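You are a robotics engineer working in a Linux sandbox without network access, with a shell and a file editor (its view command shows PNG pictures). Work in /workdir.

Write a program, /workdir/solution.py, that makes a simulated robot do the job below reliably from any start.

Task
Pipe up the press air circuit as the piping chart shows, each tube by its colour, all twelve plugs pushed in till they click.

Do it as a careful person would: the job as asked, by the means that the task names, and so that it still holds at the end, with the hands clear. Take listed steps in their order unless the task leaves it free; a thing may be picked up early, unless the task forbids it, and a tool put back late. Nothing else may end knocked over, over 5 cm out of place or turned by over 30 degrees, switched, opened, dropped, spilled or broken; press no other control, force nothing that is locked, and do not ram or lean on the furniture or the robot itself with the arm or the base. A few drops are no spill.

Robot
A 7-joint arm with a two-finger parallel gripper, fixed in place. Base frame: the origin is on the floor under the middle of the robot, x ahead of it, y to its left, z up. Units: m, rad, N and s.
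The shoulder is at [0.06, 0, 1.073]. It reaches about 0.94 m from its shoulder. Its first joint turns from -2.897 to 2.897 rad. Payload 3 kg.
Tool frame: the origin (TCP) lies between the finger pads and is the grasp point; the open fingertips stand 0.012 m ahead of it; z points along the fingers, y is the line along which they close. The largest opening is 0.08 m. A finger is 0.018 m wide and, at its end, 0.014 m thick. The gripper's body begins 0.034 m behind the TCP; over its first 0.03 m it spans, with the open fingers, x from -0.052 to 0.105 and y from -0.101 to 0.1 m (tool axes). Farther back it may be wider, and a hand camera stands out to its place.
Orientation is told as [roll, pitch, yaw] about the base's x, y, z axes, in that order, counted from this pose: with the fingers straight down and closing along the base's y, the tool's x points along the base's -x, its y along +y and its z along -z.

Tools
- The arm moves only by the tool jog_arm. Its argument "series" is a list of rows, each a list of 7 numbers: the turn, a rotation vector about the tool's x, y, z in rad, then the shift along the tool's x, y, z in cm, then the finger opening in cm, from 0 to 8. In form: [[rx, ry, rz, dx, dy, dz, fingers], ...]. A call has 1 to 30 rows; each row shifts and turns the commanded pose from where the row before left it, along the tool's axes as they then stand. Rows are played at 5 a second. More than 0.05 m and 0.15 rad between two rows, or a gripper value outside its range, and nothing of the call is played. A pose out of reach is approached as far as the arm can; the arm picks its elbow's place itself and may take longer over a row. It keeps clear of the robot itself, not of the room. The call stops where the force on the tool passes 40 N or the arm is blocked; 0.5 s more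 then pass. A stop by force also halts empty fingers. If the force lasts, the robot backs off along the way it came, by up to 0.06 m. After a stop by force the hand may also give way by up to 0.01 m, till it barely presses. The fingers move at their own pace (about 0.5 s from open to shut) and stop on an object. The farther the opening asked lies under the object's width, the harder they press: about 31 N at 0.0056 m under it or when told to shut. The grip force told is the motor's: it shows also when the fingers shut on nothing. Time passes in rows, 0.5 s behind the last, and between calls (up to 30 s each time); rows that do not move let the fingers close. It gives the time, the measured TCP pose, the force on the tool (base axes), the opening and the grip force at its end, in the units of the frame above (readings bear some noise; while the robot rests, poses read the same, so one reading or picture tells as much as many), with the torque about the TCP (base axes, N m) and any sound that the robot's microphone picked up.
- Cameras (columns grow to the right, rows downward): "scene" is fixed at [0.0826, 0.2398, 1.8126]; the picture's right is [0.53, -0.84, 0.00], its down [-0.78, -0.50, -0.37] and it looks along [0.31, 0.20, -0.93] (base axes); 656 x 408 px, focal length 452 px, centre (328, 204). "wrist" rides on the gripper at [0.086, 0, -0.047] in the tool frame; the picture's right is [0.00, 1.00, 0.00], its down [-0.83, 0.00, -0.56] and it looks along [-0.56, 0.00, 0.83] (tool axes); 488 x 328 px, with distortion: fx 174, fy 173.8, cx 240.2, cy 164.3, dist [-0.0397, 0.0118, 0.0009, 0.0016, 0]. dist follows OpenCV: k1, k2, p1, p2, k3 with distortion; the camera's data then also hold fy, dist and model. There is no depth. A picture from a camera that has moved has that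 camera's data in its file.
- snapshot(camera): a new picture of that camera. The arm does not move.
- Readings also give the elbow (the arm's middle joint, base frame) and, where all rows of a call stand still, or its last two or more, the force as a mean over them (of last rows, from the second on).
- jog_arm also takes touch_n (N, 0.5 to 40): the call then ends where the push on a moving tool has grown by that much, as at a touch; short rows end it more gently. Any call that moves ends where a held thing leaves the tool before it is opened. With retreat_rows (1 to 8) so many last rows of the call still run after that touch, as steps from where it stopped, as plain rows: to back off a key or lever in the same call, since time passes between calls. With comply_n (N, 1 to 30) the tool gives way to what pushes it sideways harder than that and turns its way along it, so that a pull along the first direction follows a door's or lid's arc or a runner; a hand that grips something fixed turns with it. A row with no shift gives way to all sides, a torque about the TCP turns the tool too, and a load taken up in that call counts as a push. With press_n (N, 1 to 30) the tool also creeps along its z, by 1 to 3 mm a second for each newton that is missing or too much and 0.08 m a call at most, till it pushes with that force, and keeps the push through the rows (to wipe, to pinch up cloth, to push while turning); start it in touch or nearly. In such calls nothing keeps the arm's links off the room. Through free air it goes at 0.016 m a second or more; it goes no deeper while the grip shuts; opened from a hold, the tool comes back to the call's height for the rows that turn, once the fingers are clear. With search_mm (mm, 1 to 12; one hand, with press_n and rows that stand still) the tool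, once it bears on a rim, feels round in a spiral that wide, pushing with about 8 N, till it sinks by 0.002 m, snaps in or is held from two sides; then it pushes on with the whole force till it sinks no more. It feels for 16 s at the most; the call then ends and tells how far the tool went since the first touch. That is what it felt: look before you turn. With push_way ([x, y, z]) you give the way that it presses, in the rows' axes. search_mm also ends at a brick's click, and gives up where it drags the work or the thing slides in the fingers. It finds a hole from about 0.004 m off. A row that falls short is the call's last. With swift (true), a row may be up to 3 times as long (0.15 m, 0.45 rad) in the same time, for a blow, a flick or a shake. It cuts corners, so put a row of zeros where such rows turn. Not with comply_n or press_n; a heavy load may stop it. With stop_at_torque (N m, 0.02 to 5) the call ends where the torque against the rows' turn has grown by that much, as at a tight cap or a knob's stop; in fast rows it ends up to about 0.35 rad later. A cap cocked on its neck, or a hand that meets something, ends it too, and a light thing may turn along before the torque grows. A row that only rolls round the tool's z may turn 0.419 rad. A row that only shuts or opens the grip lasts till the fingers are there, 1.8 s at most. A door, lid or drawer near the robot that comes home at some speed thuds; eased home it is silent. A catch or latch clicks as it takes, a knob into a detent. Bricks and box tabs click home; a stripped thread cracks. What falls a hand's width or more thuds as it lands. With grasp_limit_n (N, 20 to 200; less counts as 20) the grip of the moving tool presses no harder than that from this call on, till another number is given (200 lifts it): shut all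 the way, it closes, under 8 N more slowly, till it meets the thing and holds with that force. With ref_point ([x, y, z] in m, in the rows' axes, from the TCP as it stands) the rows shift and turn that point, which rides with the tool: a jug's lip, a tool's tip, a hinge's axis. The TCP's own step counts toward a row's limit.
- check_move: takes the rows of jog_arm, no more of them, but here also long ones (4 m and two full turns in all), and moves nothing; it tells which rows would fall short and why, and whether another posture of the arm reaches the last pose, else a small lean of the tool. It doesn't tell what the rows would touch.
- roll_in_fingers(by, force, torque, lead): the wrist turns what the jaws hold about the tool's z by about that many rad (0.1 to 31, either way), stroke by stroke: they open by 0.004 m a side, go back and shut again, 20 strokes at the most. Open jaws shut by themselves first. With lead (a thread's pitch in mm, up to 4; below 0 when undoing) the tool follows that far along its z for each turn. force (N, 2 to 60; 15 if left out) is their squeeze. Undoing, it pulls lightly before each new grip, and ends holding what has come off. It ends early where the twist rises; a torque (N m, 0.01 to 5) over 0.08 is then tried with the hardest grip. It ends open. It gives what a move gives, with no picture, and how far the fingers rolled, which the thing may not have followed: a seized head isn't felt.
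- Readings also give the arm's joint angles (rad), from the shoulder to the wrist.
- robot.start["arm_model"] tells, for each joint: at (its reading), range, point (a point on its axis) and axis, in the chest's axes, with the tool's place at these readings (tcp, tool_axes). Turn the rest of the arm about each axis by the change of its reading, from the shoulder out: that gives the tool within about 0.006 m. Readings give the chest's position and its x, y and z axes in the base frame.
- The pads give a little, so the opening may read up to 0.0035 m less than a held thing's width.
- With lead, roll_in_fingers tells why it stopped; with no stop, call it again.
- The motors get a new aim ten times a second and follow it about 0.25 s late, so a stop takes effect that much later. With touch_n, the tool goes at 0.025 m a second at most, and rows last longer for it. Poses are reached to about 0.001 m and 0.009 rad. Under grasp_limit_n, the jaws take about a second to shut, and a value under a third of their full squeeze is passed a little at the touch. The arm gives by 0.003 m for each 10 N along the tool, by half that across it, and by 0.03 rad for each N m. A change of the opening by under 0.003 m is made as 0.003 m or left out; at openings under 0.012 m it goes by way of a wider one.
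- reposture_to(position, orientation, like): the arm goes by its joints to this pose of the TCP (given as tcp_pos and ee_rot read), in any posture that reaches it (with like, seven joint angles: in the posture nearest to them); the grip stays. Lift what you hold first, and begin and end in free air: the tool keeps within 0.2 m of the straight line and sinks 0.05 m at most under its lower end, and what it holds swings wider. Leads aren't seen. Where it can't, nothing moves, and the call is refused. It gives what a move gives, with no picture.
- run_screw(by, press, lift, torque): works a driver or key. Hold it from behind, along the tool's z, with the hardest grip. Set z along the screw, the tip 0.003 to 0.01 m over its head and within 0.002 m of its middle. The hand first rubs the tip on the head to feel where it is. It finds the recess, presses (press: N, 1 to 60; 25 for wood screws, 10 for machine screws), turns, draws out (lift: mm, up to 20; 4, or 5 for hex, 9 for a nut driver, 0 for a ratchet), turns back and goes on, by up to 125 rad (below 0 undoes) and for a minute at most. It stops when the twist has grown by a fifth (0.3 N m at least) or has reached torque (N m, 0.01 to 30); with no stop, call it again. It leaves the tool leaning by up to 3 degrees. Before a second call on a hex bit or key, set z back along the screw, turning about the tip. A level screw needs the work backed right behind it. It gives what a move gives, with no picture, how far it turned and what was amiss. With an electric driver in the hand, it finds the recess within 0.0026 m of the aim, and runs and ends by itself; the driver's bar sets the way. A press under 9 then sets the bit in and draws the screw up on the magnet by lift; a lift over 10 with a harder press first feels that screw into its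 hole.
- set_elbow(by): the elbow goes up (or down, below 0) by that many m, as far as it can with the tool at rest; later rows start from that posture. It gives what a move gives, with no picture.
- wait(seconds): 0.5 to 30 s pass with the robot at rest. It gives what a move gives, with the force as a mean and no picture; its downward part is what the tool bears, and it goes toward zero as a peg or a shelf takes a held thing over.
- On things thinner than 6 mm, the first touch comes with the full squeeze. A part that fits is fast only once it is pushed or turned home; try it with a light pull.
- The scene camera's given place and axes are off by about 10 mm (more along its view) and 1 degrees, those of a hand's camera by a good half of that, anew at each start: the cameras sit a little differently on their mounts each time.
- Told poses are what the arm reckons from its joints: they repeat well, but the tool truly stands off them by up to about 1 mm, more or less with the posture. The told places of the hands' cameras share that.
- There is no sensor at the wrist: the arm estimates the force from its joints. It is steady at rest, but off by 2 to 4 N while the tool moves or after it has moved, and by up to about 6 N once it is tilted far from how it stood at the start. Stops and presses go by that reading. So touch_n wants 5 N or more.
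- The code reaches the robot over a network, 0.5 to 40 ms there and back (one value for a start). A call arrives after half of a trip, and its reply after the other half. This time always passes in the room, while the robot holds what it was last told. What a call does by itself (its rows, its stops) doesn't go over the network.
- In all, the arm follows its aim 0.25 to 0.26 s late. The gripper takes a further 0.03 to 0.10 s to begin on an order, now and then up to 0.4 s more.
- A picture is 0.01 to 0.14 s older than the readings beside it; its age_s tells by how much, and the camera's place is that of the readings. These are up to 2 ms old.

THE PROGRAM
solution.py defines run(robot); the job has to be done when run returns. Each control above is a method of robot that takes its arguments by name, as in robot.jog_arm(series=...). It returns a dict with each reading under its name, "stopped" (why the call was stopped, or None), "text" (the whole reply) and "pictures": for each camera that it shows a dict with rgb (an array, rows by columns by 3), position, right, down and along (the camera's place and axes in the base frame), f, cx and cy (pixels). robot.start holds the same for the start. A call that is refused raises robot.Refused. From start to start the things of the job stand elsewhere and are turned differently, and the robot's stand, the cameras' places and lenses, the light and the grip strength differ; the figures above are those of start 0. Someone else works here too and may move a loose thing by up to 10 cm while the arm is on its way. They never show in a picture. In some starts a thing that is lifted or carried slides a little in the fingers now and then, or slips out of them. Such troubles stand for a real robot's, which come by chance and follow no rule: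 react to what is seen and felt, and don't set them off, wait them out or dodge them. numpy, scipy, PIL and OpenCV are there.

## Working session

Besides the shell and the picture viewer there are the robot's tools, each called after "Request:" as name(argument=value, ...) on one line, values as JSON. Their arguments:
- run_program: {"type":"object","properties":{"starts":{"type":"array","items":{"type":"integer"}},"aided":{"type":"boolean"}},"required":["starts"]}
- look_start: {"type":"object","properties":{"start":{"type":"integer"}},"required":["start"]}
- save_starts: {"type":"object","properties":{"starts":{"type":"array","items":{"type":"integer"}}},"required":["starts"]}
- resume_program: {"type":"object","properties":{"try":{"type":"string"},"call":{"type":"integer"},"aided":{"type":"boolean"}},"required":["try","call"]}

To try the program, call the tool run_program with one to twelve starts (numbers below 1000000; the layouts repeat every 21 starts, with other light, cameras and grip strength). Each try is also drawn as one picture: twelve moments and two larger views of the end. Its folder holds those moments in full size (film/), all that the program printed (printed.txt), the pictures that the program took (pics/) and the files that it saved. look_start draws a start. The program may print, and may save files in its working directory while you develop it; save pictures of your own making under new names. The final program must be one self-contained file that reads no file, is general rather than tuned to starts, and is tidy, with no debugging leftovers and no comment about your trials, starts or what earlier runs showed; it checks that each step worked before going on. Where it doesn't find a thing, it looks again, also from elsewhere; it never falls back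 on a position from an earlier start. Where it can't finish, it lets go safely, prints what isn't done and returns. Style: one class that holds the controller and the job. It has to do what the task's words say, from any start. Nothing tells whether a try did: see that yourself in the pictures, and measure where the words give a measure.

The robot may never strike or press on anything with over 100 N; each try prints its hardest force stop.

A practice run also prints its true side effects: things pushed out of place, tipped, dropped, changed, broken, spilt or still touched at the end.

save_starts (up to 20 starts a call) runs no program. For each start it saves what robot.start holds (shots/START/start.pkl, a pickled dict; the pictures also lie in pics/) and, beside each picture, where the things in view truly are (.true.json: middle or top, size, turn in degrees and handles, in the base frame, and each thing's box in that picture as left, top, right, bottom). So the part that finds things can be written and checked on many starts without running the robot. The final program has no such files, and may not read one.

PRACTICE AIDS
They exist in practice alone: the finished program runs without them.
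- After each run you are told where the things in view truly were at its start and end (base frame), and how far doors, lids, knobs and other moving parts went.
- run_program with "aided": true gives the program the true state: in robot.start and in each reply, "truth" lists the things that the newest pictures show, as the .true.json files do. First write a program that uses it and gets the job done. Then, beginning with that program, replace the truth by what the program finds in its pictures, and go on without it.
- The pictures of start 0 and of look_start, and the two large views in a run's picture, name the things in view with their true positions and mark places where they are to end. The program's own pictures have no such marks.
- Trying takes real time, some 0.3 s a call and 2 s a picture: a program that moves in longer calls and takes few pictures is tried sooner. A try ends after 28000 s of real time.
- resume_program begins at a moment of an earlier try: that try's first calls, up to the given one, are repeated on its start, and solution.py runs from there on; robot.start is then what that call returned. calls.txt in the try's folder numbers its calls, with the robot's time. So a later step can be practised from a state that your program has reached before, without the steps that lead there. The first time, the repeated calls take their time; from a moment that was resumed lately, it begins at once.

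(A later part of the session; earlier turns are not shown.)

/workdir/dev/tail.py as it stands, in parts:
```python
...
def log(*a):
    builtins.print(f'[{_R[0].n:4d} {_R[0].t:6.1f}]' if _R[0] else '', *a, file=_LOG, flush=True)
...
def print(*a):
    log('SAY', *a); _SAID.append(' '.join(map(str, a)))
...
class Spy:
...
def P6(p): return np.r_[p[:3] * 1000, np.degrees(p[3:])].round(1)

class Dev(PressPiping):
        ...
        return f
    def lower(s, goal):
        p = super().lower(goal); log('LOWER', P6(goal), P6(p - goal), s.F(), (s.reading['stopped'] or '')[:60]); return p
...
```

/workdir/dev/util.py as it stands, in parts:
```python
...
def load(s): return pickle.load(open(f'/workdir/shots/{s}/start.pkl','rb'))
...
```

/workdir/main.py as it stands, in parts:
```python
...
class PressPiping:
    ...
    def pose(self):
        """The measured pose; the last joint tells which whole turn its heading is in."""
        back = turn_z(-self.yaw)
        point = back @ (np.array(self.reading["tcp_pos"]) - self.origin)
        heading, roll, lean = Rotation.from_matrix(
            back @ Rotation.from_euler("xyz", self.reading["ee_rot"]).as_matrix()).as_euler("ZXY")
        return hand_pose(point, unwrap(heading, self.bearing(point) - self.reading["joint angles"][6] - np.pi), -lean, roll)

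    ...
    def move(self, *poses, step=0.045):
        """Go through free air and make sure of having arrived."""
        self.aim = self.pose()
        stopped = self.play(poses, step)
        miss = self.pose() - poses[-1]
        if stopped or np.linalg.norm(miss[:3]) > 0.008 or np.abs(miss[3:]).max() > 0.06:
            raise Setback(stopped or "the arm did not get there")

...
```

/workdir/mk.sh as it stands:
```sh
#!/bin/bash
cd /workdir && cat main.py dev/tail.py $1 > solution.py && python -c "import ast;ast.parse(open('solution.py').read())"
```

```bash
cd /workdir && sed -n 800,1150p main.py
```

```text
        self.failed_spots.append(spot)
        self.opening = 0.0
        self.travel(at_height(start, 0.035))
        if self.lower(start)[2] > start[2] + 0.0025:
            raise Setback("the fingers did not get down behind the tube")
        self.play([shifted(start, [-pull, 0, 0])], step=0.005, touch_n=15)
        self.move(shifted(self.pose(), [0.008, 0, 0]), at_height(self.pose(), TRAVEL_Z))
        return True

    def tail_places(self, colour, spot, grasp):
        """Costs and hand poses that swing a half-connected tube, held at a spot, to where its plug is free."""
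        room = self.room_from(colour)
        root = np.array([-0.03, PORT_Y[(set(self.ports_of(colour)) - set(self.open_ports(colour))).pop()], 0.0])
        out = (spot - root) * [1, 1, 0]
        for slant in np.radians(np.arange(12, 66, 4)):
            turn = np.pi - slant - unwrap(np.arctan2(out[1], out[0]), 0.0)
            free = room(root + np.outer([TUBE_SPAN - 0.02, TUBE_SPAN - 0.005], direction(np.pi - slant))).min()
            goal = hand_pose(root + 0.98 * turn_z(turn) @ out + grasp[2] * UP, grasp[3] + 1.3 * turn, grasp[4])
            yield -free + 0.01 * abs(slant - 0.55) + 0.04 * (abs(turn) < 0.08), goal

    def loose_places(self, colour, spot, grasp):
        """Costs and hand poses that put a loose tube, held at a spot, down along the row with room at its ends."""
        room, points = self.room_from(colour), self.tubes[colour].points[::15]
        along = np.linalg.eigh(np.cov(points[:, :2].T))[1][:, 1]
        ends = points[[np.argmin(points[:, :2] @ along), np.argmax(points[:, :2] @ along)]]
        parallel = unwrap(2 * (np.pi / 2 - np.arctan2(along[1], along[0])), -np.pi) / 2
        for turn in parallel + np.array([-0.2, 0.0, 0.2]):
            shape, tips = ((p - spot) @ turn_z(turn).T for p in (points, ends))
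            for place in level_grid((self.edge + 0.07, -0.14), (-0.36, 0.37), 0.0, 0.02).reshape(-1, 3):
                laid = tips + place
                if laid[:, 0].min() > self.edge + 0.06 and laid[:, 0].max() < -0.14 and np.abs(laid[:, 1]).max() < 0.44:
                    cost = -room(laid).sum() - room(shape + place).mean() + 0.03 * np.linalg.norm(place - spot)
                    yield cost, hand_pose(place + grasp[2] * UP, grasp[3] + turn, grasp[4])

    def shift(self, colour, tries):
        """Take a tube wherever the fingers fit round it and lay it where its plugs are free."""
        tube, anchored, options = self.tubes[colour], len(self.open_ports(colour)) == 1, []
        if self.shifted.count((colour, anchored)) >= tries:
            return False
        for spot, heading in self.tube_spots(colour):
            if anchored:
                awry = abs(np.linalg.norm(spot - tube.points[0]) - 0.2)
            else:
                awry = np.linalg.norm(spot - tube.points.mean(0))
            for way in (heading, heading + np.pi):
                grasp = at_height(hand_pose(spot, self.wrist_heading(spot, way), 0.0), max(tip_depth(0.0) + 0.0003, spot[2] - 0.004))
                cost = self.grasp_cost(colour, spot, grasp)
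                if cost is not None and self.failures_at(spot) < 2:
                    middling = abs(grasp[3] - self.bearing(spot) - WRIST_TURN.mean())
                    options.append((cost + 20 * awry + 0.2 * middling, spot, grasp))
        for _, spot, grasp in sorted(options, key=lambda option: option[0])[:8]:
            places = (self.tail_places if anchored else self.loose_places)(colour, spot, grasp)
            goal = next((pose for _, pose in sorted(places, key=lambda place: place[0])
                         if self.reaches(pose) and clears_blocks(pose)), None)
            if goal is None:
                continue
            print(f"laying the {colour} tube where its plugs are free")
            self.shifted.append((colour, anchored))
            self.failed_spots.append(spot)
            self.opening = JAW
            self.travel(shifted(grasp, 0.022 * UP))
            self.lower(grasp)
            if self.set_fingers(0.0) < 0.002:
                raise Setback(f"the fingers missed the {colour} tube")
            lift = 0.07 if anchored else 0.13 + np.linalg.norm(spot - tube.points.mean(0))
            self.move(at_height(grasp, lift), at_height(goal, lift), shifted(goal, 0.022 * UP), step=0.03)
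            self.lower(shifted(goal, 0.002 * UP))
            self.let_go()
            return True
        return False

    # -- one plug

    def measure(self, colour, plug):
        """Look closely at a plug from two sides; returns its pose, and checks the room for the fingers."""
        grasp, point = self.plug_grasp(colour, plug), grip_point(plug)
        grid = level_grid(point[0] + np.array([-0.07, 0.07]), point[1] + np.array([-0.07, 0.07]), PLUG_RADIUS, 0.0004)
        outward = sideways(plug.heading) * (-1 if sideways(plug.heading)[0] > 0 else 1)
        outlines, strangers = [], []
        for aside in (0.06, -0.04):
            station = hand_pose(point + aside * outward + 0.035 * direction(plug.heading), grasp[3], 0.05)
            station[2] = 0.07
            while not clears_blocks(station):
                station[2] += 0.01
            if not self.reaches(station):
                station = at_height(shifted(grasp, aside * outward), station[2] + 0.02)
            self.move(station, station) if outlines else self.travel(station)
            view = self.look()
            masks = tube_masks(view, grid, self.edge)
            body = ndimage.binary_fill_holes(drop_specks(ndimage.binary_closing(masks[colour], iterations=2), 300))
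            outlines.append((view.place, sharp_edges(view, grid, body)))
            strangers.append(np.any([drop_specks(masks[name], 150) for name in COLOURS if name != colour], 0))
            if len(outlines) == 1:
                seen = find_plugs(body, masks["brass"], grid)
                seen = [p for p in seen if np.cos(p.heading - plug.heading) > 0.9 and np.linalg.norm(p.front - plug.front) < 0.025]
        fitted = fit_plug(seen[0], outlines) if seen else None
        if fitted is None or fitted.cover < 120:
            raise Setback(f"the {colour} plug is not where it was seen")
        in_the_way = grid[strangers[0] & strangers[1]][:, :2]
        if points_in_box(in_the_way, grip_point(fitted), fitted.heading, (-0.009, 0.009), JAW / 2 + FINGER_THICK - 0.002) > 60:
            raise Setback(f"another tube is in the way at the {colour} plug")
        return fitted

    def pick(self, colour, plug):
        """Grip a plug; returns the grasp pose, and the stem's tip and the plug's tilt as the hand holds them."""
        self.opening = JAW
        plug = self.measure(colour, plug)
        grasp = self.plug_grasp(colour, plug)
        if not clears_blocks(shifted(grasp, [-0.003, 0, 0])):
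            raise Setback(f"the {colour} plug lies too near the blocks")
        self.move(at_height(grasp, self.pose()[2]), shifted(grasp, 0.018 * UP))
        if self.lower(grasp)[2] > grasp[2] + 0.0025:
            raise Setback(f"the fingers did not get down round the {colour} plug")
        if not self.holds_plug(self.set_fingers(0.0)):
            raise Setback(f"the fingers missed the {colour} plug")
        held = self.pose()
        plug.front, plug.heading = grip_point(plug), held[3]
        tip = hand_axes(held).T @ (plug.front + (GRIP_BACK + STEM) * plug_axis(plug) - held[:3]) * [1, 0, 1]
        return held, SimpleNamespace(tip=tip, tilt=held[4] - plug.pitch)

    @staticmethod
    def holds_plug(width):
        return 0.0105 < width < 0.0155

    def carry_path(self, colour, held, ready):
        """The way from the grasp to the port: a first plug lifts its tube clear and lays it out again."""
        over = at_height(ready, 0.10)
        if len(self.open_ports(colour)) == 1:
            return [at_height(held, 0.06), at_height((held + over) / 2, 0.10), over, ready]
        heading = self.within_wrist(ready, LAYING_HEADING)
        peeled = at_height(shifted(held, -0.08 * direction(held[3])), HANG_Z)
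        peeled[0] = -0.12 + 0.15 * min(np.cos(held[3]), 0.0)
        landed = hand_pose(over[:3], heading, over[4])
        hanging = at_height(shifted(landed, -0.08 * direction(heading)), HANG_Z)
        return [at_height(held, 0.05), peeled, hanging, at_height(hanging, 0.24), landed, at_height(ready, 0.08), ready]

    def connect(self, colour, plug):
        port = self.open_ports(colour)[0]
        self.failed_spots.append(grip_point(plug))
        held, hold = self.pick(colour, plug)
        square = hand_pose([0.0, PORT_Y[port], PORT_Z], 0.0, max(hold.tilt, WORK_TILT - 0.02))
        square = shifted(square, -hand_axes(square) @ hold.tip)
        path = self.carry_path(colour, held, shifted(square, [-0.014, 0, 0]))
        self.move(*path, step=0.035)
        if not self.holds_plug(self.reading["gripper_width"]):
            raise Setback(f"the {colour} plug slipped in the fingers")
        if self.insert(port, square):
            self.seated.append(port)
            self.failed_spots.pop()
            self.note_click(port)
        else:
            print(f"the {colour} plug did not go into {PORT_NAMES[port]}; putting it back")
            self.play([shifted(self.aim, [-0.012, 0, 0])])
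            self.move(*path[::-1], at_height(held, 0.035), step=0.035)
            self.lower(shifted(held, 0.003 * UP))
        self.let_go()

    def note_click(self, port):
        print(f"{self.piping[port]} plug {'clicked into' if self.clicked else 'gave no click in'} {PORT_NAMES[port]}")
        (self.unclicked.discard if self.clicked else self.unclicked.add)(port)

    def tap(self, square, spot, face):
        """Come in at a spot, always by the same path, till the plug bears; returns its depth and true spot."""
        def at(x, y=0.0, z=0.0):
            return shifted(square, [x, spot[0] + y, spot[1] + z])

        back = shifted(self.aim, [min(0.0, square[0] + face - 0.005 - self.aim[0]), 0, 0])
        if self.play([back, at(face - 0.009, 0.003, 0.003), at(face - 0.009, 0.003, 0.003), at(face - 0.005), at(face - 0.003)]):
            raise Setback("the hand met something in front of the port")
        self.aim[0] = self.pose()[0]
        for depth in face + np.arange(0.0032, 0.024, 0.0015):
            stopped = self.play([at(depth)], step=0.0025)
            landed = (self.pose() - square)[:3]
            if stopped or self.clicked or depth - landed[0] > 0.002:
                break
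        return landed[0], landed[1:]

    def find_hole(self, square):
        """Feel for the hole, likeliest place first; returns the face's depth and the spot, or None."""
        cell, play = 0.00025, 0.0009
        spots = level_grid((-0.005, 0.0051), (-0.007, 0.0061), 0.0, cell)[..., :2]
        expected = np.median(self.hole_offsets + [np.array([0.0, -0.0007])] * 2, 0)
        belief = (1 + np.sum(((spots - expected) / [0.0006, 0.0011]) ** 2, -1) / 4) ** -3
        self.aim = self.pose()
        wanted = expected + [0.003, 0.002]
        face, landed = self.tap(square, wanted, -0.002)
        drift = landed - wanted
        for _ in range(24):
            if self.clicked:
                return face, landed
            wanted = spots[np.unravel_index(ndimage.gaussian_filter(belief, 0.6 * play / cell).argmax(), belief.shape)]
            depth, landed = self.tap(square, wanted - drift, face)
            if depth > face + 0.0028:
                self.hole_offsets.append(landed)
                return face, landed
            drift += 0.7 * (landed - wanted)
            face = min(face, depth) + 0.3 * max(depth - face, 0.0)
            belief *= 1 - 0.95 / (1 + (np.linalg.norm(spots - landed, axis=-1) / play) ** 6)
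        return None

    def push(self, line):
        """Push ever harder toward a pose, keeping to its line and circling so that the plug doesn't jam."""
        circle = 0.002 * np.array([[0, 0, -1], [0, -1, 0], [0, 0, 1], [0, 1, 0], [0, 0, -1], [0, 0, 1]])
        for _ in range(20):
            if self.clicked or self.pose()[0] > line[0] or self.push_felt() > 30:
                break
            aside = np.clip(self.aim - line + 0.7 * (line - self.pose()), -0.003, 0.003)[1:3]
            centre = np.r_[self.aim[0] + 0.0014, line[1:3] + aside, line[3:]]
            if self.play([shifted(centre, shift) for shift in circle if self.push_felt() > 18] + [centre]):
                break
        self.play([np.r_[min(self.aim[0], self.pose()[0] + 0.001), self.pose()[1:3], self.aim[3:]]])

    def press_from_behind(self, port):
        """Shut the fingers on the tube and push on the sleeve's shoulder, where they cannot slip."""
        for rise in (0.0008, 0.002, -0.0005):
            behind = hand_pose([-0.050, PORT_Y[port], PORT_Z + rise], 0.0, 0.15)
            self.set_fingers(JAW)
            self.aim = self.pose()
            self.play([behind, behind], step=0.01)
            if self.set_fingers(0.0) > 0.002:
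                self.push(shifted(behind, [0.015, 0, 0]))
            if self.clicked:
                break

    def insert(self, port, square):
        """Bring the held plug into its port; False if it is still in the hand and outside."""
        self.clicked = False
        found = self.find_hole(square)
        if found is None:
            return False
        face, (y, z) = found
        usual = np.clip(z, -0.002, 0.0005)
        self.push(shifted(square, [face + STEM + 0.004, y, z - usual + 0.0005]))
        if not self.clicked:
            self.press_from_behind(port)
        return True

    def let_go(self):
        """Open just enough to pass between neighbouring plugs, and rise."""
        self.set_fingers(JAW)
        self.aim = self.pose()
        self.play([shifted(self.aim, [-0.002, 0, 0.02]), at_height(shifted(self.aim, [-0.006, 0, 0]), max(self.aim[2] + 0.02, TRAVEL_Z))])

    def recover(self):
        """After a setback: put down whatever is held, low over the table, and rise."""
        self.aim = self.pose()
        if self.opening == 0 and self.reading["gripper_width"] > 0.002 and self.aim[2] > 0.03:
            clear = at_height(self.aim, max(self.aim[2], 0.10))
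            place = hand_pose([np.clip(clear[0], self.edge + 0.08, -0.13), clear[1], clear[2]], clear[3], min(clear[4], 0.25))
            self.play([clear, place, at_height(place, 0.06)], step=0.03)
            self.lower(at_height(self.pose(), 0.022))
        self.let_go()

    # -- the job

    def inspect(self):
        """Look at every plug that was put in; press home those that stand proud. True if all was well."""
        self.opening = 0.08
        gaps = {}
        for block in np.split(np.arange(12), [2, 5, 7, 10]):
            self.travel(hand_pose([-0.005, PORT_Y[block].mean(), 0.14], 0.0, 0.0))
            view = self.look()
            gaps.update({port: port_gap(view, port, self.piping[port], self.edge) for port in block if port in self.seated})
        faults = {port: gap for port, gap in gaps.items() if gap is None or gap > 0.0025}
        for port, gap in faults.items():
            if gap is None:
                print(f"the {self.piping[port]} plug has come out of {PORT_NAMES[port]}")
                self.seated.remove(port)
                continue
            self.clicked, self.opening = False, JAW
            self.travel(hand_pose([-0.05, PORT_Y[port], PORT_Z + 0.025], 0.0, 0.15))
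            self.press_from_behind(port)
            self.note_click(port)
            self.let_go()
        return not faults

    def pipe_up(self):
        idle = 0
        for _ in range(70):
            try:
                if len(self.seated) < 12:
                    self.survey()
                    if self.step():
                        continue
                idle += 1
                if (self.inspect() and len(self.seated) == 12) or idle >= 4:
                    return
            except (Setback, self.robot.Refused) as setback:
                print(f"{setback}; looking again")
                self.recover()

    def run(self):
        try:
            if not self.find_row():
                print("not done: the row of ports was not found, so no tube is connected")
            elif not self.study_chart():
                print("not done: the chart could not be read, so no tube is connected")
            else:
                self.pipe_up()
                for port in range(12):
                    if port not in self.seated or port in self.unclicked:
                        print(f"not done: no {self.piping[port]} plug has clicked into {PORT_NAMES[port]}")
            self.travel(at_height(self.pose(), 0.22))
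        except (Setback, self.robot.Refused) as setback:
            print(f"stopped with {len(self.seated)} of 12 plugs in: {setback}")
            self.let_go()


def run(robot):
    PressPiping(robot).run()
```

```bash
cd /workdir && ls runs | tail -12; d=$(ls -d runs/016_*start1*); ls $d | head -40; grep -n "" $d/log.txt | awk -F'[][]' '{split($2,a," "); if (a[1]>=140 && a[1]<=215) print}' | cut -c1-260
```

```text
013_start1
014_start1
015_start0
015_start1
015_start4
015_start8
016_start1
016_start2
016_start3
016_start5
016_start6
016_start7
calls.txt
chart_0025.pkl
film
film.png
inspect_0547.pkl
inspect_0557.pkl
log.txt
map_0031.png
map_0064.png
map_0094.png
map_0128.png
map_0158.png
map_0179.png
map_0188.png
map_0201.png
map_0210.png
map_0247.png
map_0260.png
map_0292.png
map_0324.png
map_0337.png
map_0368.png
map_0399.png
map_0429.png
map_0466.png
measure_0035.pkl
measure_0068.pkl
measure_0098.pkl
measure_0132.pkl
measure_0162.pkl
measure_0180.pkl
measure_0192.pkl
measure_0202.pkl
measure_0214.pkl
measure_0264.pkl
measure_0296.pkl
measure_0341.pkl
measure_0372.pkl
measure_0403.pkl
measure_0433.pkl
52:[ 145  201.7]  tap [-0.  -0.7] depth 6.27 [-1.   0.3] [-0.49  0.    0.16] [-11.5  -2.3   3.4] 0.0129
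53:[ 149  205.8] HEARD snap
54:[ 150  206.6]  PUSH True 28.2 (-9.5 -0.0 -0.4|14) (-8.6 0.2 -0.0|17) (-7.2 0.3 0.1|19) (-5.7 0.3 -0.4|16) (-5.7 0.3 -0.5|5)
55:[ 150  206.6] INSERTED True True
56:[ 150  206.6] SAY black plug clicked into tray valve B
57:[ 152  209.5] SURVEY
58:[ 158  217.3] MAP -0.327 {'red': (1, [(-221, 0, 252, 1.34), (-120, 309, 72, 1.25)]), 'yellow': (1, [(-154, 478, 78, 1.33), (-237, 158, 252, 1.29)]), 'blue': (1, [(-302, 55, 258, 1.29), (-236, 373, 78, 1.28)]), 'white': (1, [(-178, -323, 246, 1.34), (-57, -2
59:[ 158  217.3] MEASURE red [-120.29  309.41    7.  ] 72.0
60:[ 162  224.0] FIT [-122.97  307.29    7.  ] [72.26  0.  ] 358 truth 
61:[ 164  228.5] LOWER [-128.5  290.1   14.5   72.3   18.9    0. ] [ 0.4 -0.2  1.2  0.   0.1  0. ] [ 0.2 -1.5  4.1] 
62:[ 165  229.8] HELD [-128.3  290.    15.7   72.2   19.    -0.1] [-25.86   0.    18.07] 19.0 0.0129 27.7
63:[ 165  229.8] LAY red 0.171 -56
64:[ 167  237.3] SAY the arm did not get there; looking again
65:[ 171  243.0] LOWER [-130.4  185.7   22.   -53.1   14.4   -0.3] [  1.   -4.6 132.3   1.   -1.1  -0.3] [-0.  -0.5 -0.2] 
66:[ 172  244.4] HEARD thud
67:[ 173  245.3] SURVEY
68:[ 179  254.2] MAP -0.327 {'red': (1, [(-171, 381, 102, 1.26), (-124, 61, 276, 1.25)]), 'yellow': (1, [(-236, 159, 258, 1.36), (-155, 479, 72, 1.32)]), 'blue': (1, [(-302, 55, 258, 1.32), (-237, 372, 78, 1.27)]), 'white': (1, [(-178, -322, 246, 1.32), (-57, 
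69:[ 179  254.2] MEASURE red [-124.75   61.07    7.  ] 276.0
70:[ 180  259.3] SAY the arm did not get there; looking again
71:[ 182  261.4] SURVEY
72:[ 188  270.5] MAP -0.327 {'red': (1, [(-124, 61, 276, 1.26), (-171, 381, 102, 1.25)]), 'yellow': (1, [(-155, 479, 72, 1.34), (-236, 160, 258, 1.33)]), 'blue': (1, [(-302, 55, 258, 1.3), (-237, 372, 78, 1.26)]), 'white': (1, [(-178, -323, 246, 1.32), (-57, -
73:[ 188  270.5] MEASURE white [-178.88 -323.96    7.  ] 246.0
74:[ 192  278.1] FIT [-178.72 -323.38    9.18] [246.42   4.59] 444 truth 
75:[ 193  279.5] SAY the arm did not get there; looking again
76:[ 195  281.6] SURVEY
77:[ 201  291.6] MAP -0.327 {'red': (1, [(-171, 381, 102, 1.25), (-124, 61, 276, 1.25)]), 'yellow': (1, [(-236, 160, 258, 1.34), (-155, 479, 72, 1.31)]), 'blue': (1, [(-302, 55, 258, 1.31), (-237, 372, 78, 1.26)]), 'white': (1, [(-178, -323, 246, 1.31), (-57, 
78:[ 201  291.6] MEASURE yellow [-155.29  479.41    7.  ] 72.0
79:[ 202  294.5] SAY the arm did not get there; looking again
80:[ 204  296.6] SURVEY
81:[ 210  304.1] MAP -0.327 {'red': (1, [(-171, 381, 102, 1.27), (-123, 61, 276, 1.25)]), 'yellow': (1, [(-236, 159, 258, 1.36), (-155, 479, 72, 1.31)]), 'blue': (1, [(-302, 55, 258, 1.3), (-237, 372, 78, 1.26)]), 'white': (1, [(-178, -323, 246, 1.3), (-57, -2
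82:[ 210  304.1] MEASURE blue [-237.51  372.74    7.  ] 78.0
83:[ 214  313.0] FIT [-238.67  371.46    7.  ] [78.55  0.  ] 369 truth 
```

```bash
cd /workdir && d=$(ls -d runs/016_*start1*); sed -n 158,204p $d/calls.txt | cut -c1-330
```

```text
158 217.3 s snapshot
159 222.5 s jog_arm
160 222.6 s snapshot
161 224.0 s jog_arm
162 224.0 s snapshot
163 225.9 s jog_arm
164 228.5 s jog_arm
165 229.8 s jog_arm
166 235.9 s jog_arm
167 237.3 s jog_arm
168 238.8 s jog_arm
169 240.6 s jog_arm
170 242.1 s jog_arm
171 243.0 s jog_arm
172 244.4 s jog_arm
173 245.3 s jog_arm
174 249.0 s jog_arm
175 249.1 s snapshot
176 251.6 s jog_arm
177 251.6 s snapshot
178 254.2 s jog_arm
179 254.2 s snapshot
180 259.3 s jog_arm
181 260.5 s jog_arm
182 261.4 s jog_arm
183 265.3 s jog_arm
184 265.4 s snapshot
185 267.9 s jog_arm
186 267.9 s snapshot
187 270.5 s jog_arm
188 270.5 s snapshot
189 276.7 s jog_arm
190 276.7 s snapshot
191 278.1 s jog_arm
192 278.1 s snapshot
193 279.5 s jog_arm
194 280.6 s jog_arm
195 281.6 s jog_arm
196 286.5 s jog_arm
197 286.5 s snapshot
198 289.1 s jog_arm
199 289.1 s snapshot
200 291.6 s jog_arm
201 291.7 s snapshot
202 294.5 s jog_arm
203 295.6 s jog_arm
204 296.6 s jog_arm
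```

```bash
cd /workdir && ls runs/016_start1/state* && python - <<'E'
s=open('dev/tail.py').read()
s=s.replace("""    def lower(s, goal):""","""    def move(s, *poses, step=0.045):
        try: super().move(*poses, step=step)
        except Setback:
            log('MISS', P6(poses[-1]), P6(s.pose() - poses[-1]), np.array(s.reading['joint angles']), s.reading['text'][:700].replace('\\n', ' / ')); raise
    def lower(s, goal):""",1)
open('dev/tail.py','w').write(s)
E
cat > dev/e1.py <<'E'
RESUME = '/workdir/runs/016_start1/state_0152.pkl'
_g = Spy.__getattr__
def _ga(s, name):
    f = _g(s, name)
    def g(**k):
        o = f(**k)
        if name == 'jog_arm': log('J', len(k['series']), np.array(o['joint angles']), np.array(o['elbow']), o['text'][:100].replace('\n', ' / '))
        if s.n > 52: raise SystemExit
        return o
    return g
Spy.__getattr__ = _ga
_run = run
def run(robot):
    try: _run(robot)
    except SystemExit: pass
E
./mk.sh dev/e1.py; sed -n 150,154p runs/016_start1/calls.txt
```

```text
runs/016_start1/state_0025.pkl
runs/016_start1/state_0058.pkl
runs/016_start1/state_0088.pkl
runs/016_start1/state_0122.pkl
runs/016_start1/state_0152.pkl
runs/016_start1/state_0173.pkl
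runs/016_start1/state_0182.pkl
runs/016_start1/state_0195.pkl
runs/016_start1/state_0204.pkl
runs/016_start1/state_0241.pkl
runs/016_start1/state_0254.pkl
runs/016_start1/state_0286.pkl
runs/016_start1/state_0318.pkl
runs/016_start1/state_0331.pkl
runs/016_start1/state_0362.pkl
runs/016_start1/state_0393.pkl
runs/016_start1/state_0423.pkl
runs/016_start1/state_0460.pkl
150 206.6 s jog_arm
151 208.3 s jog_arm
152 209.5 s jog_arm
153 212.2 s jog_arm
154 212.2 s snapshot
```

Request:
resume_program(try="016_start1", call=152)

```text
start 1: the program ran to its end; ended at 301 s after 53 calls; force stops 0; side effects: none; picture: runs/017_start1/film.png
truly, at the start (base frame, m): yellow air tube middle [0.482, 0.428, 0.744]; yellow plug middle [0.52, 0.577, 0.747], turned 165.0 degrees; yellow plug middle [0.444, 0.279, 0.747], turned -14.0 degrees; blue air tube middle [0.409, 0.323, 0.744]; blue plug middle [0.439, 0.474, 0.747], turned -11.0 degrees; blue plug middle [0.379, 0.173, 0.747], turned 168.0 degrees; red air tube middle [0.507, 0.264, 0.744]; red plug middle [0.553, 0.41, 0.747], turned 162.0 degrees; red plug middle [0.46, 0.118, 0.747], turned -17.0 degrees; green air tube middle [0.402, -0.135, 0.744]; green plug middle [0.394, 0.019, 0.747], turned 3.0 degrees; green plug middle [0.409, -0.288, 0.747], turned -178.0 degrees; black air tube middle [0.567, -0.214, 0.744]; black plug middle [0.553, -0.061, 0.747], turned 7.0 degrees; black plug middle [0.576, -0.367, 0.747], turned -179.0 degrees; white air tube middle [0.583, -0.067, 0.747]
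truly, at the end (base frame, m): yellow air tube middle [0.48, 0.429, 0.744]; yellow plug middle [0.52, 0.577, 0.747], turned 163.0 degrees; blue air tube middle [0.398, 0.325, 0.744]; blue plug middle [0.401, 0.479, 0.747], turned 2.0 degrees; blue plug middle [0.379, 0.174, 0.747], turned 170.0 degrees; red air tube middle [0.463, 0.398, 0.747]; red plug middle [0.552, 0.274, 0.747], turned 44.0 degrees; red plug middle [0.391, 0.534, 0.747], turned -156.0 degrees; green air tube middle [0.603, -0.114, 0.768]; green plug middle [0.671, -0.025, 0.776], turned -83.0 degrees; green plug middle [0.671, -0.209, 0.776], turned 138.0 degrees; black air tube middle [0.589, -0.101, 0.77]; black plug middle [0.67, -0.061, 0.776], turned -87.0 degrees; black plug middle [0.671, -0.15, 0.776], turned -116.0 degrees; white air tube middle [0.562, -0.063, 0.745]; white plug middle [0.504, -0.205, 0.748], turned -128.0 degrees
```

```bash
cd /workdir && cut -c1-900 runs/017_start1/log.txt | grep -v "MAP"
```

```text
[   0    0.0] SURVEY
[   1  212.2] J 9 [ 1.51 -0.87 -1.62  2.08 -0.85  1.52  0.29] [ 0.13 -0.25  1.27] time_s: 212.2 / tcp_pos: [0.5202, -0.1689, 0.9596] / ee_rot: [0.007, 0.321, 0.005] / wrist_force: [0.1, 0.
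[   3  214.8] J 10 [ 1.98 -0.83 -1.61  2.16 -0.7   1.39  0.77] [ 0.23 -0.18  1.28] time_s: 214.8 / tcp_pos: [0.5203, 0.1098, 0.9576] / ee_rot: [-0.005, 0.323, 0.0] / wrist_force: [0.7, 0.4,
[   5  217.3] J 10 [ 2.81 -0.93 -1.87  1.72 -0.64  1.38  1.1 ] [ 0.34 -0.01  1.24] time_s: 217.3 / tcp_pos: [0.5195, 0.3897, 0.9587] / ee_rot: [0.0, 0.316, 0.0] / wrist_force: [0.2, 1.6, -1
[   6  217.3] MEASURE red [-121.29  308.41    7.  ] 72.0
[   7  222.4] J 15 [ 2.86 -1.48 -1.76  1.79 -1.53  1.32  0.24] [ 0.39 -0.01  1.09] time_s: 222.4 / tcp_pos: [0.5073, 0.4552, 0.8096] / ee_rot: [0.002, -0.045, 1.251] / wrist_force: [0.0, 0.
[   9  223.8] J 4 [ 2.86 -1.49 -1.73  1.58 -1.48  1.35  0.02] [ 0.39 -0.01  1.09] time_s: 223.8 / tcp_pos: [0.6025, 0.4244, 0.8292] / ee_rot: [0.004, -0.054, 1.261] / wrist_force: [-1.0, -
[  10  223.8] FIT [-122.87  307.08    7.  ] [72.18  0.  ] 355 truth 
[  11  225.8] J 5 [ 2.63 -1.48 -1.92  1.92 -1.66  0.89  0.17] [ 0.38 -0.09  1.07] time_s: 225.8 / tcp_pos: [0.5506, 0.4, 0.7717] / ee_rot: [-0.004, -0.332, 1.26] / wrist_force: [0.1, -1.5,
[  12  228.1] J 9 [ 2.65 -1.5  -1.94  1.89 -1.68  0.87  0.17] [ 0.38 -0.08  1.07] time_s: 228.1 / tcp_pos: [0.5516, 0.3998, 0.755] / ee_rot: [-0.004, -0.332, 1.258] / wrist_force: [1.0, -0
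[  12  228.1] LOWER [-128.4  289.9   14.5   72.2   18.9    0. ] [ 0.6 -0.1  1.2 -0.2  0.1 -0.2] [ 1.  -0.2  2. ] 
[  13  229.5] J 3 [ 2.65 -1.5  -1.94  1.89 -1.68  0.88  0.17] [ 0.38 -0.08  1.07] time_s: 229.5 / tcp_pos: [0.551, 0.4001, 0.7548] / ee_rot: [-0.001, -0.323, 1.258] / wrist_force: [-0.9, 0
[  13  229.5] HELD [-128.4  290.1   15.5   72.    18.5   -0.1] [-25.86  -0.    17.58] 18.5 0.0129 28.6
[  13  229.5] LAY red 0.171 -56
[  14  235.6] J 30 [ 2.86 -0.58 -1.99  1.73 -0.86  1.35  2.07] [0.27 0.02 1.32] time_s: 235.6 / tcp_pos: [0.5915, 0.3443, 1.0389] / ee_rot: [0.0, -0.314, -0.965] / wrist_force: [-1.4, -1
[  15  238.9] J 14 [ 2.69 -0.81 -2.13  1.98 -1.3   0.76  1.32] [ 0.32 -0.05  1.26] time_s: 238.9 / tcp_pos: [0.6278, 0.2928, 0.8708] / ee_rot: [0.009, -0.319, 0.002] / wrist_force: [0.1, -0
[  15  238.9] MISS [-44.1 171.   44.5   0.   18.5   0. ] [-7.6 11.7 87.   0.2 -0.2  0.5] [ 2.69 -0.81 -2.13  1.98 -1.3   0.76  1.32] time_s: 238.9 / tcp_pos: [0.6278, 0.2928, 0.8708] / ee_rot: [0.009, -0.319, 0.002] / wrist_force: [0.1, -0.5, -0.9] / ft_torque: [-0.16, -0.04, 0.03] / gripper_width: 0.0126 / gripper_force: 27.5 / joint angles: [2.686, -0.806, -2.128, 1.981, -1.3, 0.764, 1.321] / elbow: [0.323, -0.051, 1.2602] / joints allow a turn about the tool's z of: [0.698, -4.887] / chest position: [0.0001, -0.0001, 1.0731] / chest axes: [[1.0, 0.0, 0.0], [0.0, 1.0, 0.0], [0.0, 0.0, 1.0]]
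[  15  238.9] SAY the arm did not get there; looking again
[  16  240.9] J 7 [ 2.67 -0.88 -2.14  2.14 -1.48  0.76  1.52] [ 0.33 -0.06  1.24] time_s: 240.9 / tcp_pos: [0.549, 0.293, 0.7986] / ee_rot: [-0.003, -0.255, 0.012] / wrist_force: [0.5, -0.
[  17  244.8] J 17 [ 2.65 -1.05 -2.13  2.1  -1.64  0.84  1.56] [ 0.35 -0.08  1.19] time_s: 244.8 / tcp_pos: [0.5496, 0.2928, 0.762] / ee_rot: [-0.003, -0.253, 0.012] / wrist_force: [0.6, -0
[  17  244.8] LOWER [-130.5  183.    22.     0.6   14.6   -0.2] [ 0.6 -0.2  0.7  0.  -0.1 -0. ] [ 0.6 -0.7 -0.6] 
[  18  246.1] J 3 [ 2.65 -1.05 -2.13  2.1  -1.63  0.84  1.56] [ 0.35 -0.08  1.19] time_s: 246.1 / tcp_pos: [0.5496, 0.2928, 0.7622] / ee_rot: [-0.003, -0.253, 0.012] / wrist_force: [0.4, -
[  19  247.3] J 3 [ 2.5  -0.9  -1.91  2.2  -1.43  0.91  1.46] [ 0.32 -0.1   1.25] time_s: 247.3 / tcp_pos: [0.543, 0.2918, 0.859] / ee_rot: [-0.003, -0.253, 0.011] / wrist_force: [0.0, -1.
[  19  247.3] SURVEY
[  20  250.0] J 8 [ 2.77 -1.04 -1.77  1.7  -0.76  1.45  1.16] [ 0.35 -0.03  1.22] time_s: 250.0 / tcp_pos: [0.5196, 0.3898, 0.9596] / ee_rot: [0.003, 0.321, 0.0] / wrist_force: [-0.2, -1.0
[  22  252.6] J 10 [ 1.98 -1.01 -1.55  2.14 -0.82  1.49  0.86] [ 0.24 -0.21  1.24] time_s: 252.6 / tcp_pos: [0.5206, 0.1092, 0.9593] / ee_rot: [-0.002, 0.321, 0.0] / wrist_force: [0.0, -0.2
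[  24  255.1] J 10 [ 1.51 -1.05 -1.55  2.07 -0.98  1.64  0.38] [ 0.13 -0.28  1.23] time_s: 255.1 / tcp_pos: [0.5202, -0.1695, 0.9592] / ee_rot: [-0.002, 0.321, -0.002] / wrist_force: [-0.3,
[  25  255.1] MEASURE white [-178.88 -322.96    7.  ] 246.0
[  26  261.3] J 21 [ 1.79 -0.35 -2.4   2.57 -0.77  0.41  2.07] [ 0.15 -0.15  1.35] time_s: 261.3 / tcp_pos: [0.4385, -0.2065, 0.8092] / ee_rot: [0.0, -0.049, -1.988] / wrist_force: [-1.0, -
[  28  262.8] J 4 [ 1.9  -0.57 -2.43  2.23 -0.78  0.6   2.06] [ 0.18 -0.19  1.31] time_s: 262.8 / tcp_pos: [0.5293, -0.2468, 0.8086] / ee_rot: [-0.002, -0.049, -1.988] / wrist_force: [-0.1
[  29  262.8] FIT [-178.78 -323.23    9.33] [246.35   5.05] 451 truth 
[  30  264.3] J 4 [ 2.4  -0.4  -2.86  2.31 -0.64  0.52  2.07] [ 0.22 -0.12  1.33] time_s: 264.3 / tcp_pos: [0.5194, -0.2225, 0.8106] / ee_rot: [-0.004, -0.19, -1.981] / wrist_force: [-2.1,
[  30  264.3] MISS [-171.6 -306.8   32.6 -113.7   20.6    0. ] [ 11.2 -25.7  38.7   0.1  -9.7  -0.2] [ 2.4  -0.4  -2.86  2.31 -0.64  0.52  2.07] time_s: 264.3 / tcp_pos: [0.5194, -0.2225, 0.8106] / ee_rot: [-0.004, -0.19, -1.981] / wrist_force: [-2.1, 0.2, -0.8] / ft_torque: [-0.17, -0.24, -0.03] / gripper_width: 0.0222 / gripper_force: 0.0 / joint angles: [2.402, -0.403, -2.857, 2.313, -0.639, 0.52, 2.073] / elbow: [0.2209, -0.1161, 1.332] / out of reach, approached as far as the arm can: row 2 (row 2: joint 3, 7 at its end (1 is at the shoulder); short by 0.01 m and 0.07 rad) / joints allow a turn about the tool's z of: [0.0, -6.109] / chest position: [0.0001, -0.0, 1.0731] / chest axes: [[1.0, 0.0001, 0.0], [-0.0001, 1.0, 0.0], [0.0, 0.0, 1.0]]
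[  30  264.3] SAY the arm did not get there; looking again
[  31  265.5] J 3 [ 2.4  -0.41 -2.86  2.31 -0.64  0.52  2.07] [ 0.22 -0.12  1.33] time_s: 265.5 / tcp_pos: [0.5194, -0.2225, 0.8104] / ee_rot: [-0.004, -0.19, -1.979] / wrist_force: [-2.1,
[  32  266.4] J 2 [ 2.19 -0.29 -2.63  2.35 -0.6   0.62  2.02] [ 0.19 -0.11  1.36] time_s: 266.4 / tcp_pos: [0.5128, -0.223, 0.8592] / ee_rot: [-0.007, -0.192, -1.979] / wrist_force: [-1.4,
[  32  266.4] SURVEY
[  33  271.3] J 20 [ 1.85 -0.26 -2.14  2.14 -0.32  1.2  -0.1 ] [ 0.16 -0.1   1.37] time_s: 271.3 / tcp_pos: [0.5205, -0.1697, 0.9598] / ee_rot: [-0.003, 0.321, 0.003] / wrist_force: [0.4, -
[  35  273.9] J 10 [ 2.19 -0.26 -1.94  2.21 -0.16  1.16  0.36] [ 0.18 -0.04  1.37] time_s: 273.9 / tcp_pos: [0.5201, 0.1108, 0.9601] / ee_rot: [0.004, 0.319, 0.0] / wrist_force: [0.1, -0.3,
[  37  276.5] J 10 [ 2.85 -0.82 -1.97  1.72 -0.53  1.33  1.03] [0.33 0.   1.26] time_s: 276.5 / tcp_pos: [0.5196, 0.3893, 0.9588] / ee_rot: [0.0, 0.321, -0.002] / wrist_force: [1.3, 0.1,
[  38  276.5] MEASURE red [-119.97  155.08    7.  ] 312.0
[  39  280.9] J 12 [ 2.7  -0.58 -2.33  2.29 -0.89  0.6   1.89] [ 0.28 -0.04  1.31] time_s: 280.9 / tcp_pos: [0.5287, 0.2107, 0.8097] / ee_rot: [-0.002, -0.052, -0.836] / wrist_force: [-0.4,
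[  41  282.4] J 4 [ 2.82 -0.77 -2.3   1.95 -0.88  0.81  1.87] [ 0.33 -0.02  1.26] time_s: 282.4 / tcp_pos: [0.6024, 0.2768, 0.8292] / ee_rot: [0.004, -0.05, -0.836] / wrist_force: [-0.4, -
[  42  282.4] FIT [-120.89  157.63    7.37] [312.53  -1.91] 361 truth 
[  43  283.9] J 4 [ 2.86 -0.68 -2.29  2.06 -1.03  0.83  2.07] [ 0.31 -0.01  1.28] time_s: 283.9 / tcp_pos: [0.5659, 0.2787, 0.8308] / ee_rot: [-0.002, -0.204, -0.827] / wrist_force: [-1.3,
[  43  283.9] MISS [-132.7  170.5   32.3  -47.5   17.     0. ] [19.1 -1.8 59.2  0.  -5.3 -0.1] [ 2.86 -0.68 -2.29  2.06 -1.03  0.83  2.07] time_s: 283.9 / tcp_pos: [0.5659, 0.2787, 0.8308] / ee_rot: [-0.002, -0.204, -0.827] / wrist_force: [-1.3, 0.0, -0.4] / ft_torque: [-0.08, -0.11, -0.05] / gripper_width: 0.0222 / gripper_force: 0.1 / joint angles: [2.857, -0.681, -2.295, 2.065, -1.033, 0.826, 2.07] / elbow: [0.3092, -0.0081, 1.284] / out of reach, approached as far as the arm can: row 2 (row 2: joint 1, 7 at its end (1 is at the shoulder); short by 0.019 m and 0.087 rad) / joints allow a turn about the tool's z of: [0.0, -5.76] / chest position: [0.0001, -0.0001, 1.0731] / chest axes: [[1.0, 0.0001, 0.0], [-0.0001, 1.0, 0.0], [0.0, 0.0, 1.0]]
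[  43  283.9] SAY the arm did not get there; looking again
[  44  285.0] J 3 [ 2.86 -0.68 -2.29  2.06 -1.03  0.83  2.07] [ 0.31 -0.01  1.28] time_s: 285.0 / tcp_pos: [0.5659, 0.2786, 0.8307] / ee_rot: [-0.002, -0.203, -0.827] / wrist_force: [-1.5,
[  45  285.9] J 2 [ 2.81 -0.62 -2.23  2.1  -0.98  0.85  2.04] [ 0.29 -0.01  1.3 ] time_s: 285.9 / tcp_pos: [0.5596, 0.2781, 0.8582] / ee_rot: [-0.005, -0.209, -0.827] / wrist_force: [-1.3,
[  45  285.9] SURVEY
[  46  288.7] J 11 [ 2.82 -0.9  -1.89  1.71 -0.61  1.37  1.08] [ 0.34 -0.01  1.25] time_s: 288.7 / tcp_pos: [0.5191, 0.3908, 0.9605] / ee_rot: [0.002, 0.319, 0.004] / wrist_force: [-1.0, -0
[  48  291.2] J 10 [ 1.97 -0.76 -1.63  2.17 -0.64  1.34  0.73] [ 0.22 -0.17  1.3 ] time_s: 291.2 / tcp_pos: [0.519, 0.1099, 0.9597] / ee_rot: [0.0, 0.319, 0.002] / wrist_force: [-1.6, 0.9, 
[  50  293.8] J 10 [ 1.51 -0.8  -1.65  2.1  -0.81  1.47  0.26] [ 0.13 -0.24  1.29] time_s: 293.8 / tcp_pos: [0.5192, -0.1704, 0.9591] / ee_rot: [0.0, 0.319, 0.002] / wrist_force: [-1.5, -0.
[  51  293.8] MEASURE yellow [-154.29  478.41    7.  ] 72.0
[  52  299.6] J 22 [ 2.85 -1.49 -1.59  1.81 -1.48  1.56  0.54] [ 0.39 -0.01  1.1 ] time_s: 299.6 / tcp_pos: [0.4866, 0.4527, 0.88] / ee_rot: [0.002, 0.03, 0.981] / wrist_force: [-0.9, -0.8,
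[  52  299.6] MISS [-205.3  515.5   70.    72.     2.9    0. ] [  12.5 -172.8   70.7  -15.8   -4.6    0.1] [ 2.85 -1.49 -1.59  1.81 -1.48  1.56  0.54] time_s: 299.6 / tcp_pos: [0.4866, 0.4527, 0.88] / ee_rot: [0.002, 0.03, 0.981] / wrist_force: [-0.9, -0.8, -1.0] / ft_torque: [-0.09, 0.02, 0.06] / gripper_width: 0.0219 / gripper_force: 0.0 / joint angles: [2.855, -1.487, -1.59, 1.81, -1.478, 1.559, 0.541] / elbow: [0.3858, -0.0099, 1.0981] / out of reach, approached as far as the arm can: row 16 (row 16: joint 1 at its end (1 is at the shoulder); short by 0.041 m and 0.07 rad) / joints allow a turn about the tool's z of: [1.396, -4.189] / chest position: [0.0001, -0.0001, 1.0731] / chest axes: [[1.0, 0.0, 0.0], [0.0, 1.0, 0.0], [0.0, 0.0, 1.0]]
[  52  299.6] SAY the arm did not get there; looking again
[  53  300.7] J 3 [ 2.85 -1.49 -1.59  1.81 -1.48  1.56  0.54] [ 0.39 -0.01  1.1 ] time_s: 300.7 / tcp_pos: [0.4868, 0.4525, 0.8803] / ee_rot: [0.002, 0.03, 0.981] / wrist_force: [-0.9, -0.
```

```bash
cd /workdir && python - <<'E'
import pickle,glob
s=pickle.load(open(sorted(glob.glob('shots/*/start.pkl'))[0],'rb'))
print(s['arm_model'])
for f in sorted(glob.glob('shots/*/start.pkl'))[:6]:
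    s=pickle.load(open(f,'rb')); print(f,s['joint angles'],s['tcp_pos'])
E
grep -h GAP runs/016_start1/log.txt runs/016_start7/log.txt | awk '{printf "%s ", $0; if (NR%3==0) print ""}' | cut -c1-220
```

```text
{'at': [0.11868, -0.54489, 0.03386, 2.44381, 0.01815, 1.24355, 0.14224], 'range': [[-2.86234, 2.86234], [-1.72788, 1.72788], [-2.86234, 2.86234], [0.10472, 3.03687], [-2.86234, 2.86234], [-0.57596, 3.12414], [-3.64774, 2.07694]], 'point': [[0.06, 0.0, 0.0], [0.06, 0.0, 0.0], [-0.1027, -0.0194, 0.2702], [-0.033, -0.0083, 0.313], [0.353, 0.0483, 0.2673], [0.353, 0.0483, 0.2673], [0.44, 0.0607, 0.1602]], 'axis': [[0.0, 0.0, 1.0], [-0.1184, 0.993, 0.0], [-0.5148, -0.0614, 0.8551], [-0.1472, 0.989, -0.0176], [0.9371, 0.1337, -0.3224], [-0.1414, 0.99, -0.0005], [-0.001, -0.0006, -1.0]], 'slides': [False, False, False, False, False, False, False], 'tcp': [0.4399, 0.0607, 0.0602], 'tool_axes': [[-1.0, 0.0003, 0.001], [0.0003, 1.0, -0.0006], [-0.001, -0.0006, -1.0]]}
shots/0/start.pkl [0.119, -0.545, 0.033, 2.443, 0.017, 1.244, 0.141] [0.4398, 0.0607, 1.1332]
shots/1/start.pkl [0.948, -0.337, 0.017, 2.285, 0.005, 1.194, 0.963] [0.3148, 0.3695, 1.1269]
shots/10/start.pkl [1.257, -0.073, 0.019, 2.211, 0.002, 1.005, 1.274] [0.2092, 0.4929, 1.05]
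shots/11/start.pkl [0.675, -0.115, 0.003, 2.222, 0.0, 1.035, 0.679] [0.4536, 0.3178, 1.0639]
shots/12/start.pkl [0.391, -0.34, 0.012, 2.55, 0.005, 0.934, 0.4] [0.4442, 0.164, 1.029]
shots/13/start.pkl [1.316, -0.473, 0.129, 2.553, 0.068, 1.058, 1.398] [0.1062, 0.3911, 1.0682]
[ 493  732.1] GAP 0 red [ 1.   77.73  0.5 ] [ 493  732.1] GAP 1 yellow [ 1.  57.4  1.5] [ 495  734.2] GAP 2 red [ 1.   65.75  2.  ] 
[ 495  734.2] GAP 3 yellow [ 1.   68.04  2.  ] [ 495  734.2] GAP 4 blue [ 1.   68.19  0.  ] [ 497  736.1] GAP 5 blue [ 0.82 31.47  0.  ] 
[ 497  736.1] GAP 6 white [ 1.   75.21  2.  ] [ 499  738.0] GAP 7 white [ 1.   59.22  1.5 ] [ 499  738.0] GAP 8 green [ 0.78 22.4  12.  ] 
[ 499  738.0] GAP 9 black [ 0.97 74.04  1.5 ] [ 501  740.0] GAP 10 black [ 0.77 60.22  1.  ] [ 501  740.0] GAP 11 green [ 0.98 50.95  1.  ] 
[ 549  803.0] GAP 0 red [ 1.   49.05  1.  ] [ 549  803.0] GAP 1 yellow [ 1.   57.06  2.  ] [ 551  805.0] GAP 2 red [ 1.   66.79  1.5 ] 
[ 551  805.0] GAP 3 yellow [ 0.97 78.81  2.  ] [ 551  805.0] GAP 4 blue [ 1.   70.84  0.5 ] [ 553  807.1] GAP 5 blue [ 0.89 55.16  1.  ] 
[ 553  807.1] GAP 6 white [ 1.   63.09  1.5 ] [ 555  808.9] GAP 7 white [ 1.   52.27  1.  ] [ 555  808.9] GAP 8 green [ 0.91 34.51  1.5 ] 
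[ 555  808.9] GAP 9 black [ 0.88 70.65  1.5 ] [ 557  811.0] GAP 10 black [ 0.77 53.39  1.  ] [ 557  811.0] GAP 11 green [ 0.97 49.06  1.  ] 
[ 465  674.8] GAP 0 red [ 1.   45.28  1.  ] [ 465  674.8] GAP 1 yellow [ 1.   72.26  1.  ] [ 467  676.8] GAP 2 red [ 1.   67.96  1.5 ] 
[ 467  676.8] GAP 3 yellow [ 1.   74.71  1.  ] [ 467  676.8] GAP 4 blue [ 1.   72.92  0.5 ] [ 469  678.8] GAP 5 blue [ 0.92 64.7   1.5 ] 
[ 469  678.8] GAP 6 white [ 1.   68.29  0.5 ] [ 471  680.6] GAP 7 white [ 0.91 75.17  0.5 ] [ 471  680.6] GAP 8 green [ 0.78 10.11 12.  ] 
[ 471  680.6] GAP 9 black [ 0.91 57.53  0.  ] [ 473  682.7] GAP 10 black [ 0.81 51.96  0.5 ] [ 473  682.7] GAP 11 green [ 0.9  42.61  0.5 ] 
[ 520  742.9] GAP 0 red [ 1.   36.09  0.5 ] [ 520  742.9] GAP 1 yellow [ 1.   58.34  1.5 ] [ 522  744.9] GAP 2 red [ 1.   52.97  1.  ] 
[ 522  744.9] GAP 3 yellow [ 1.   66.57  1.5 ] [ 522  744.9] GAP 4 blue [ 1.   64.54  0.5 ] [ 524  746.8] GAP 5 blue [ 0.96 74.61  1.5 ] 
[ 524  746.8] GAP 6 white [ 1.   56.91  1.  ] [ 526  748.8] GAP 7 white [ 0.92 78.61  1.  ] [ 526  748.8] GAP 8 green [ 1.   12.86  1.5 ] 
[ 526  748.8] GAP 9 black [ 0.81 63.84  0.5 ] [ 528  750.8] GAP 10 black [ 0.81 64.05  0.5 ] [ 528  750.8] GAP 11 green [ 0.89 39.61  1.5 ] 
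```

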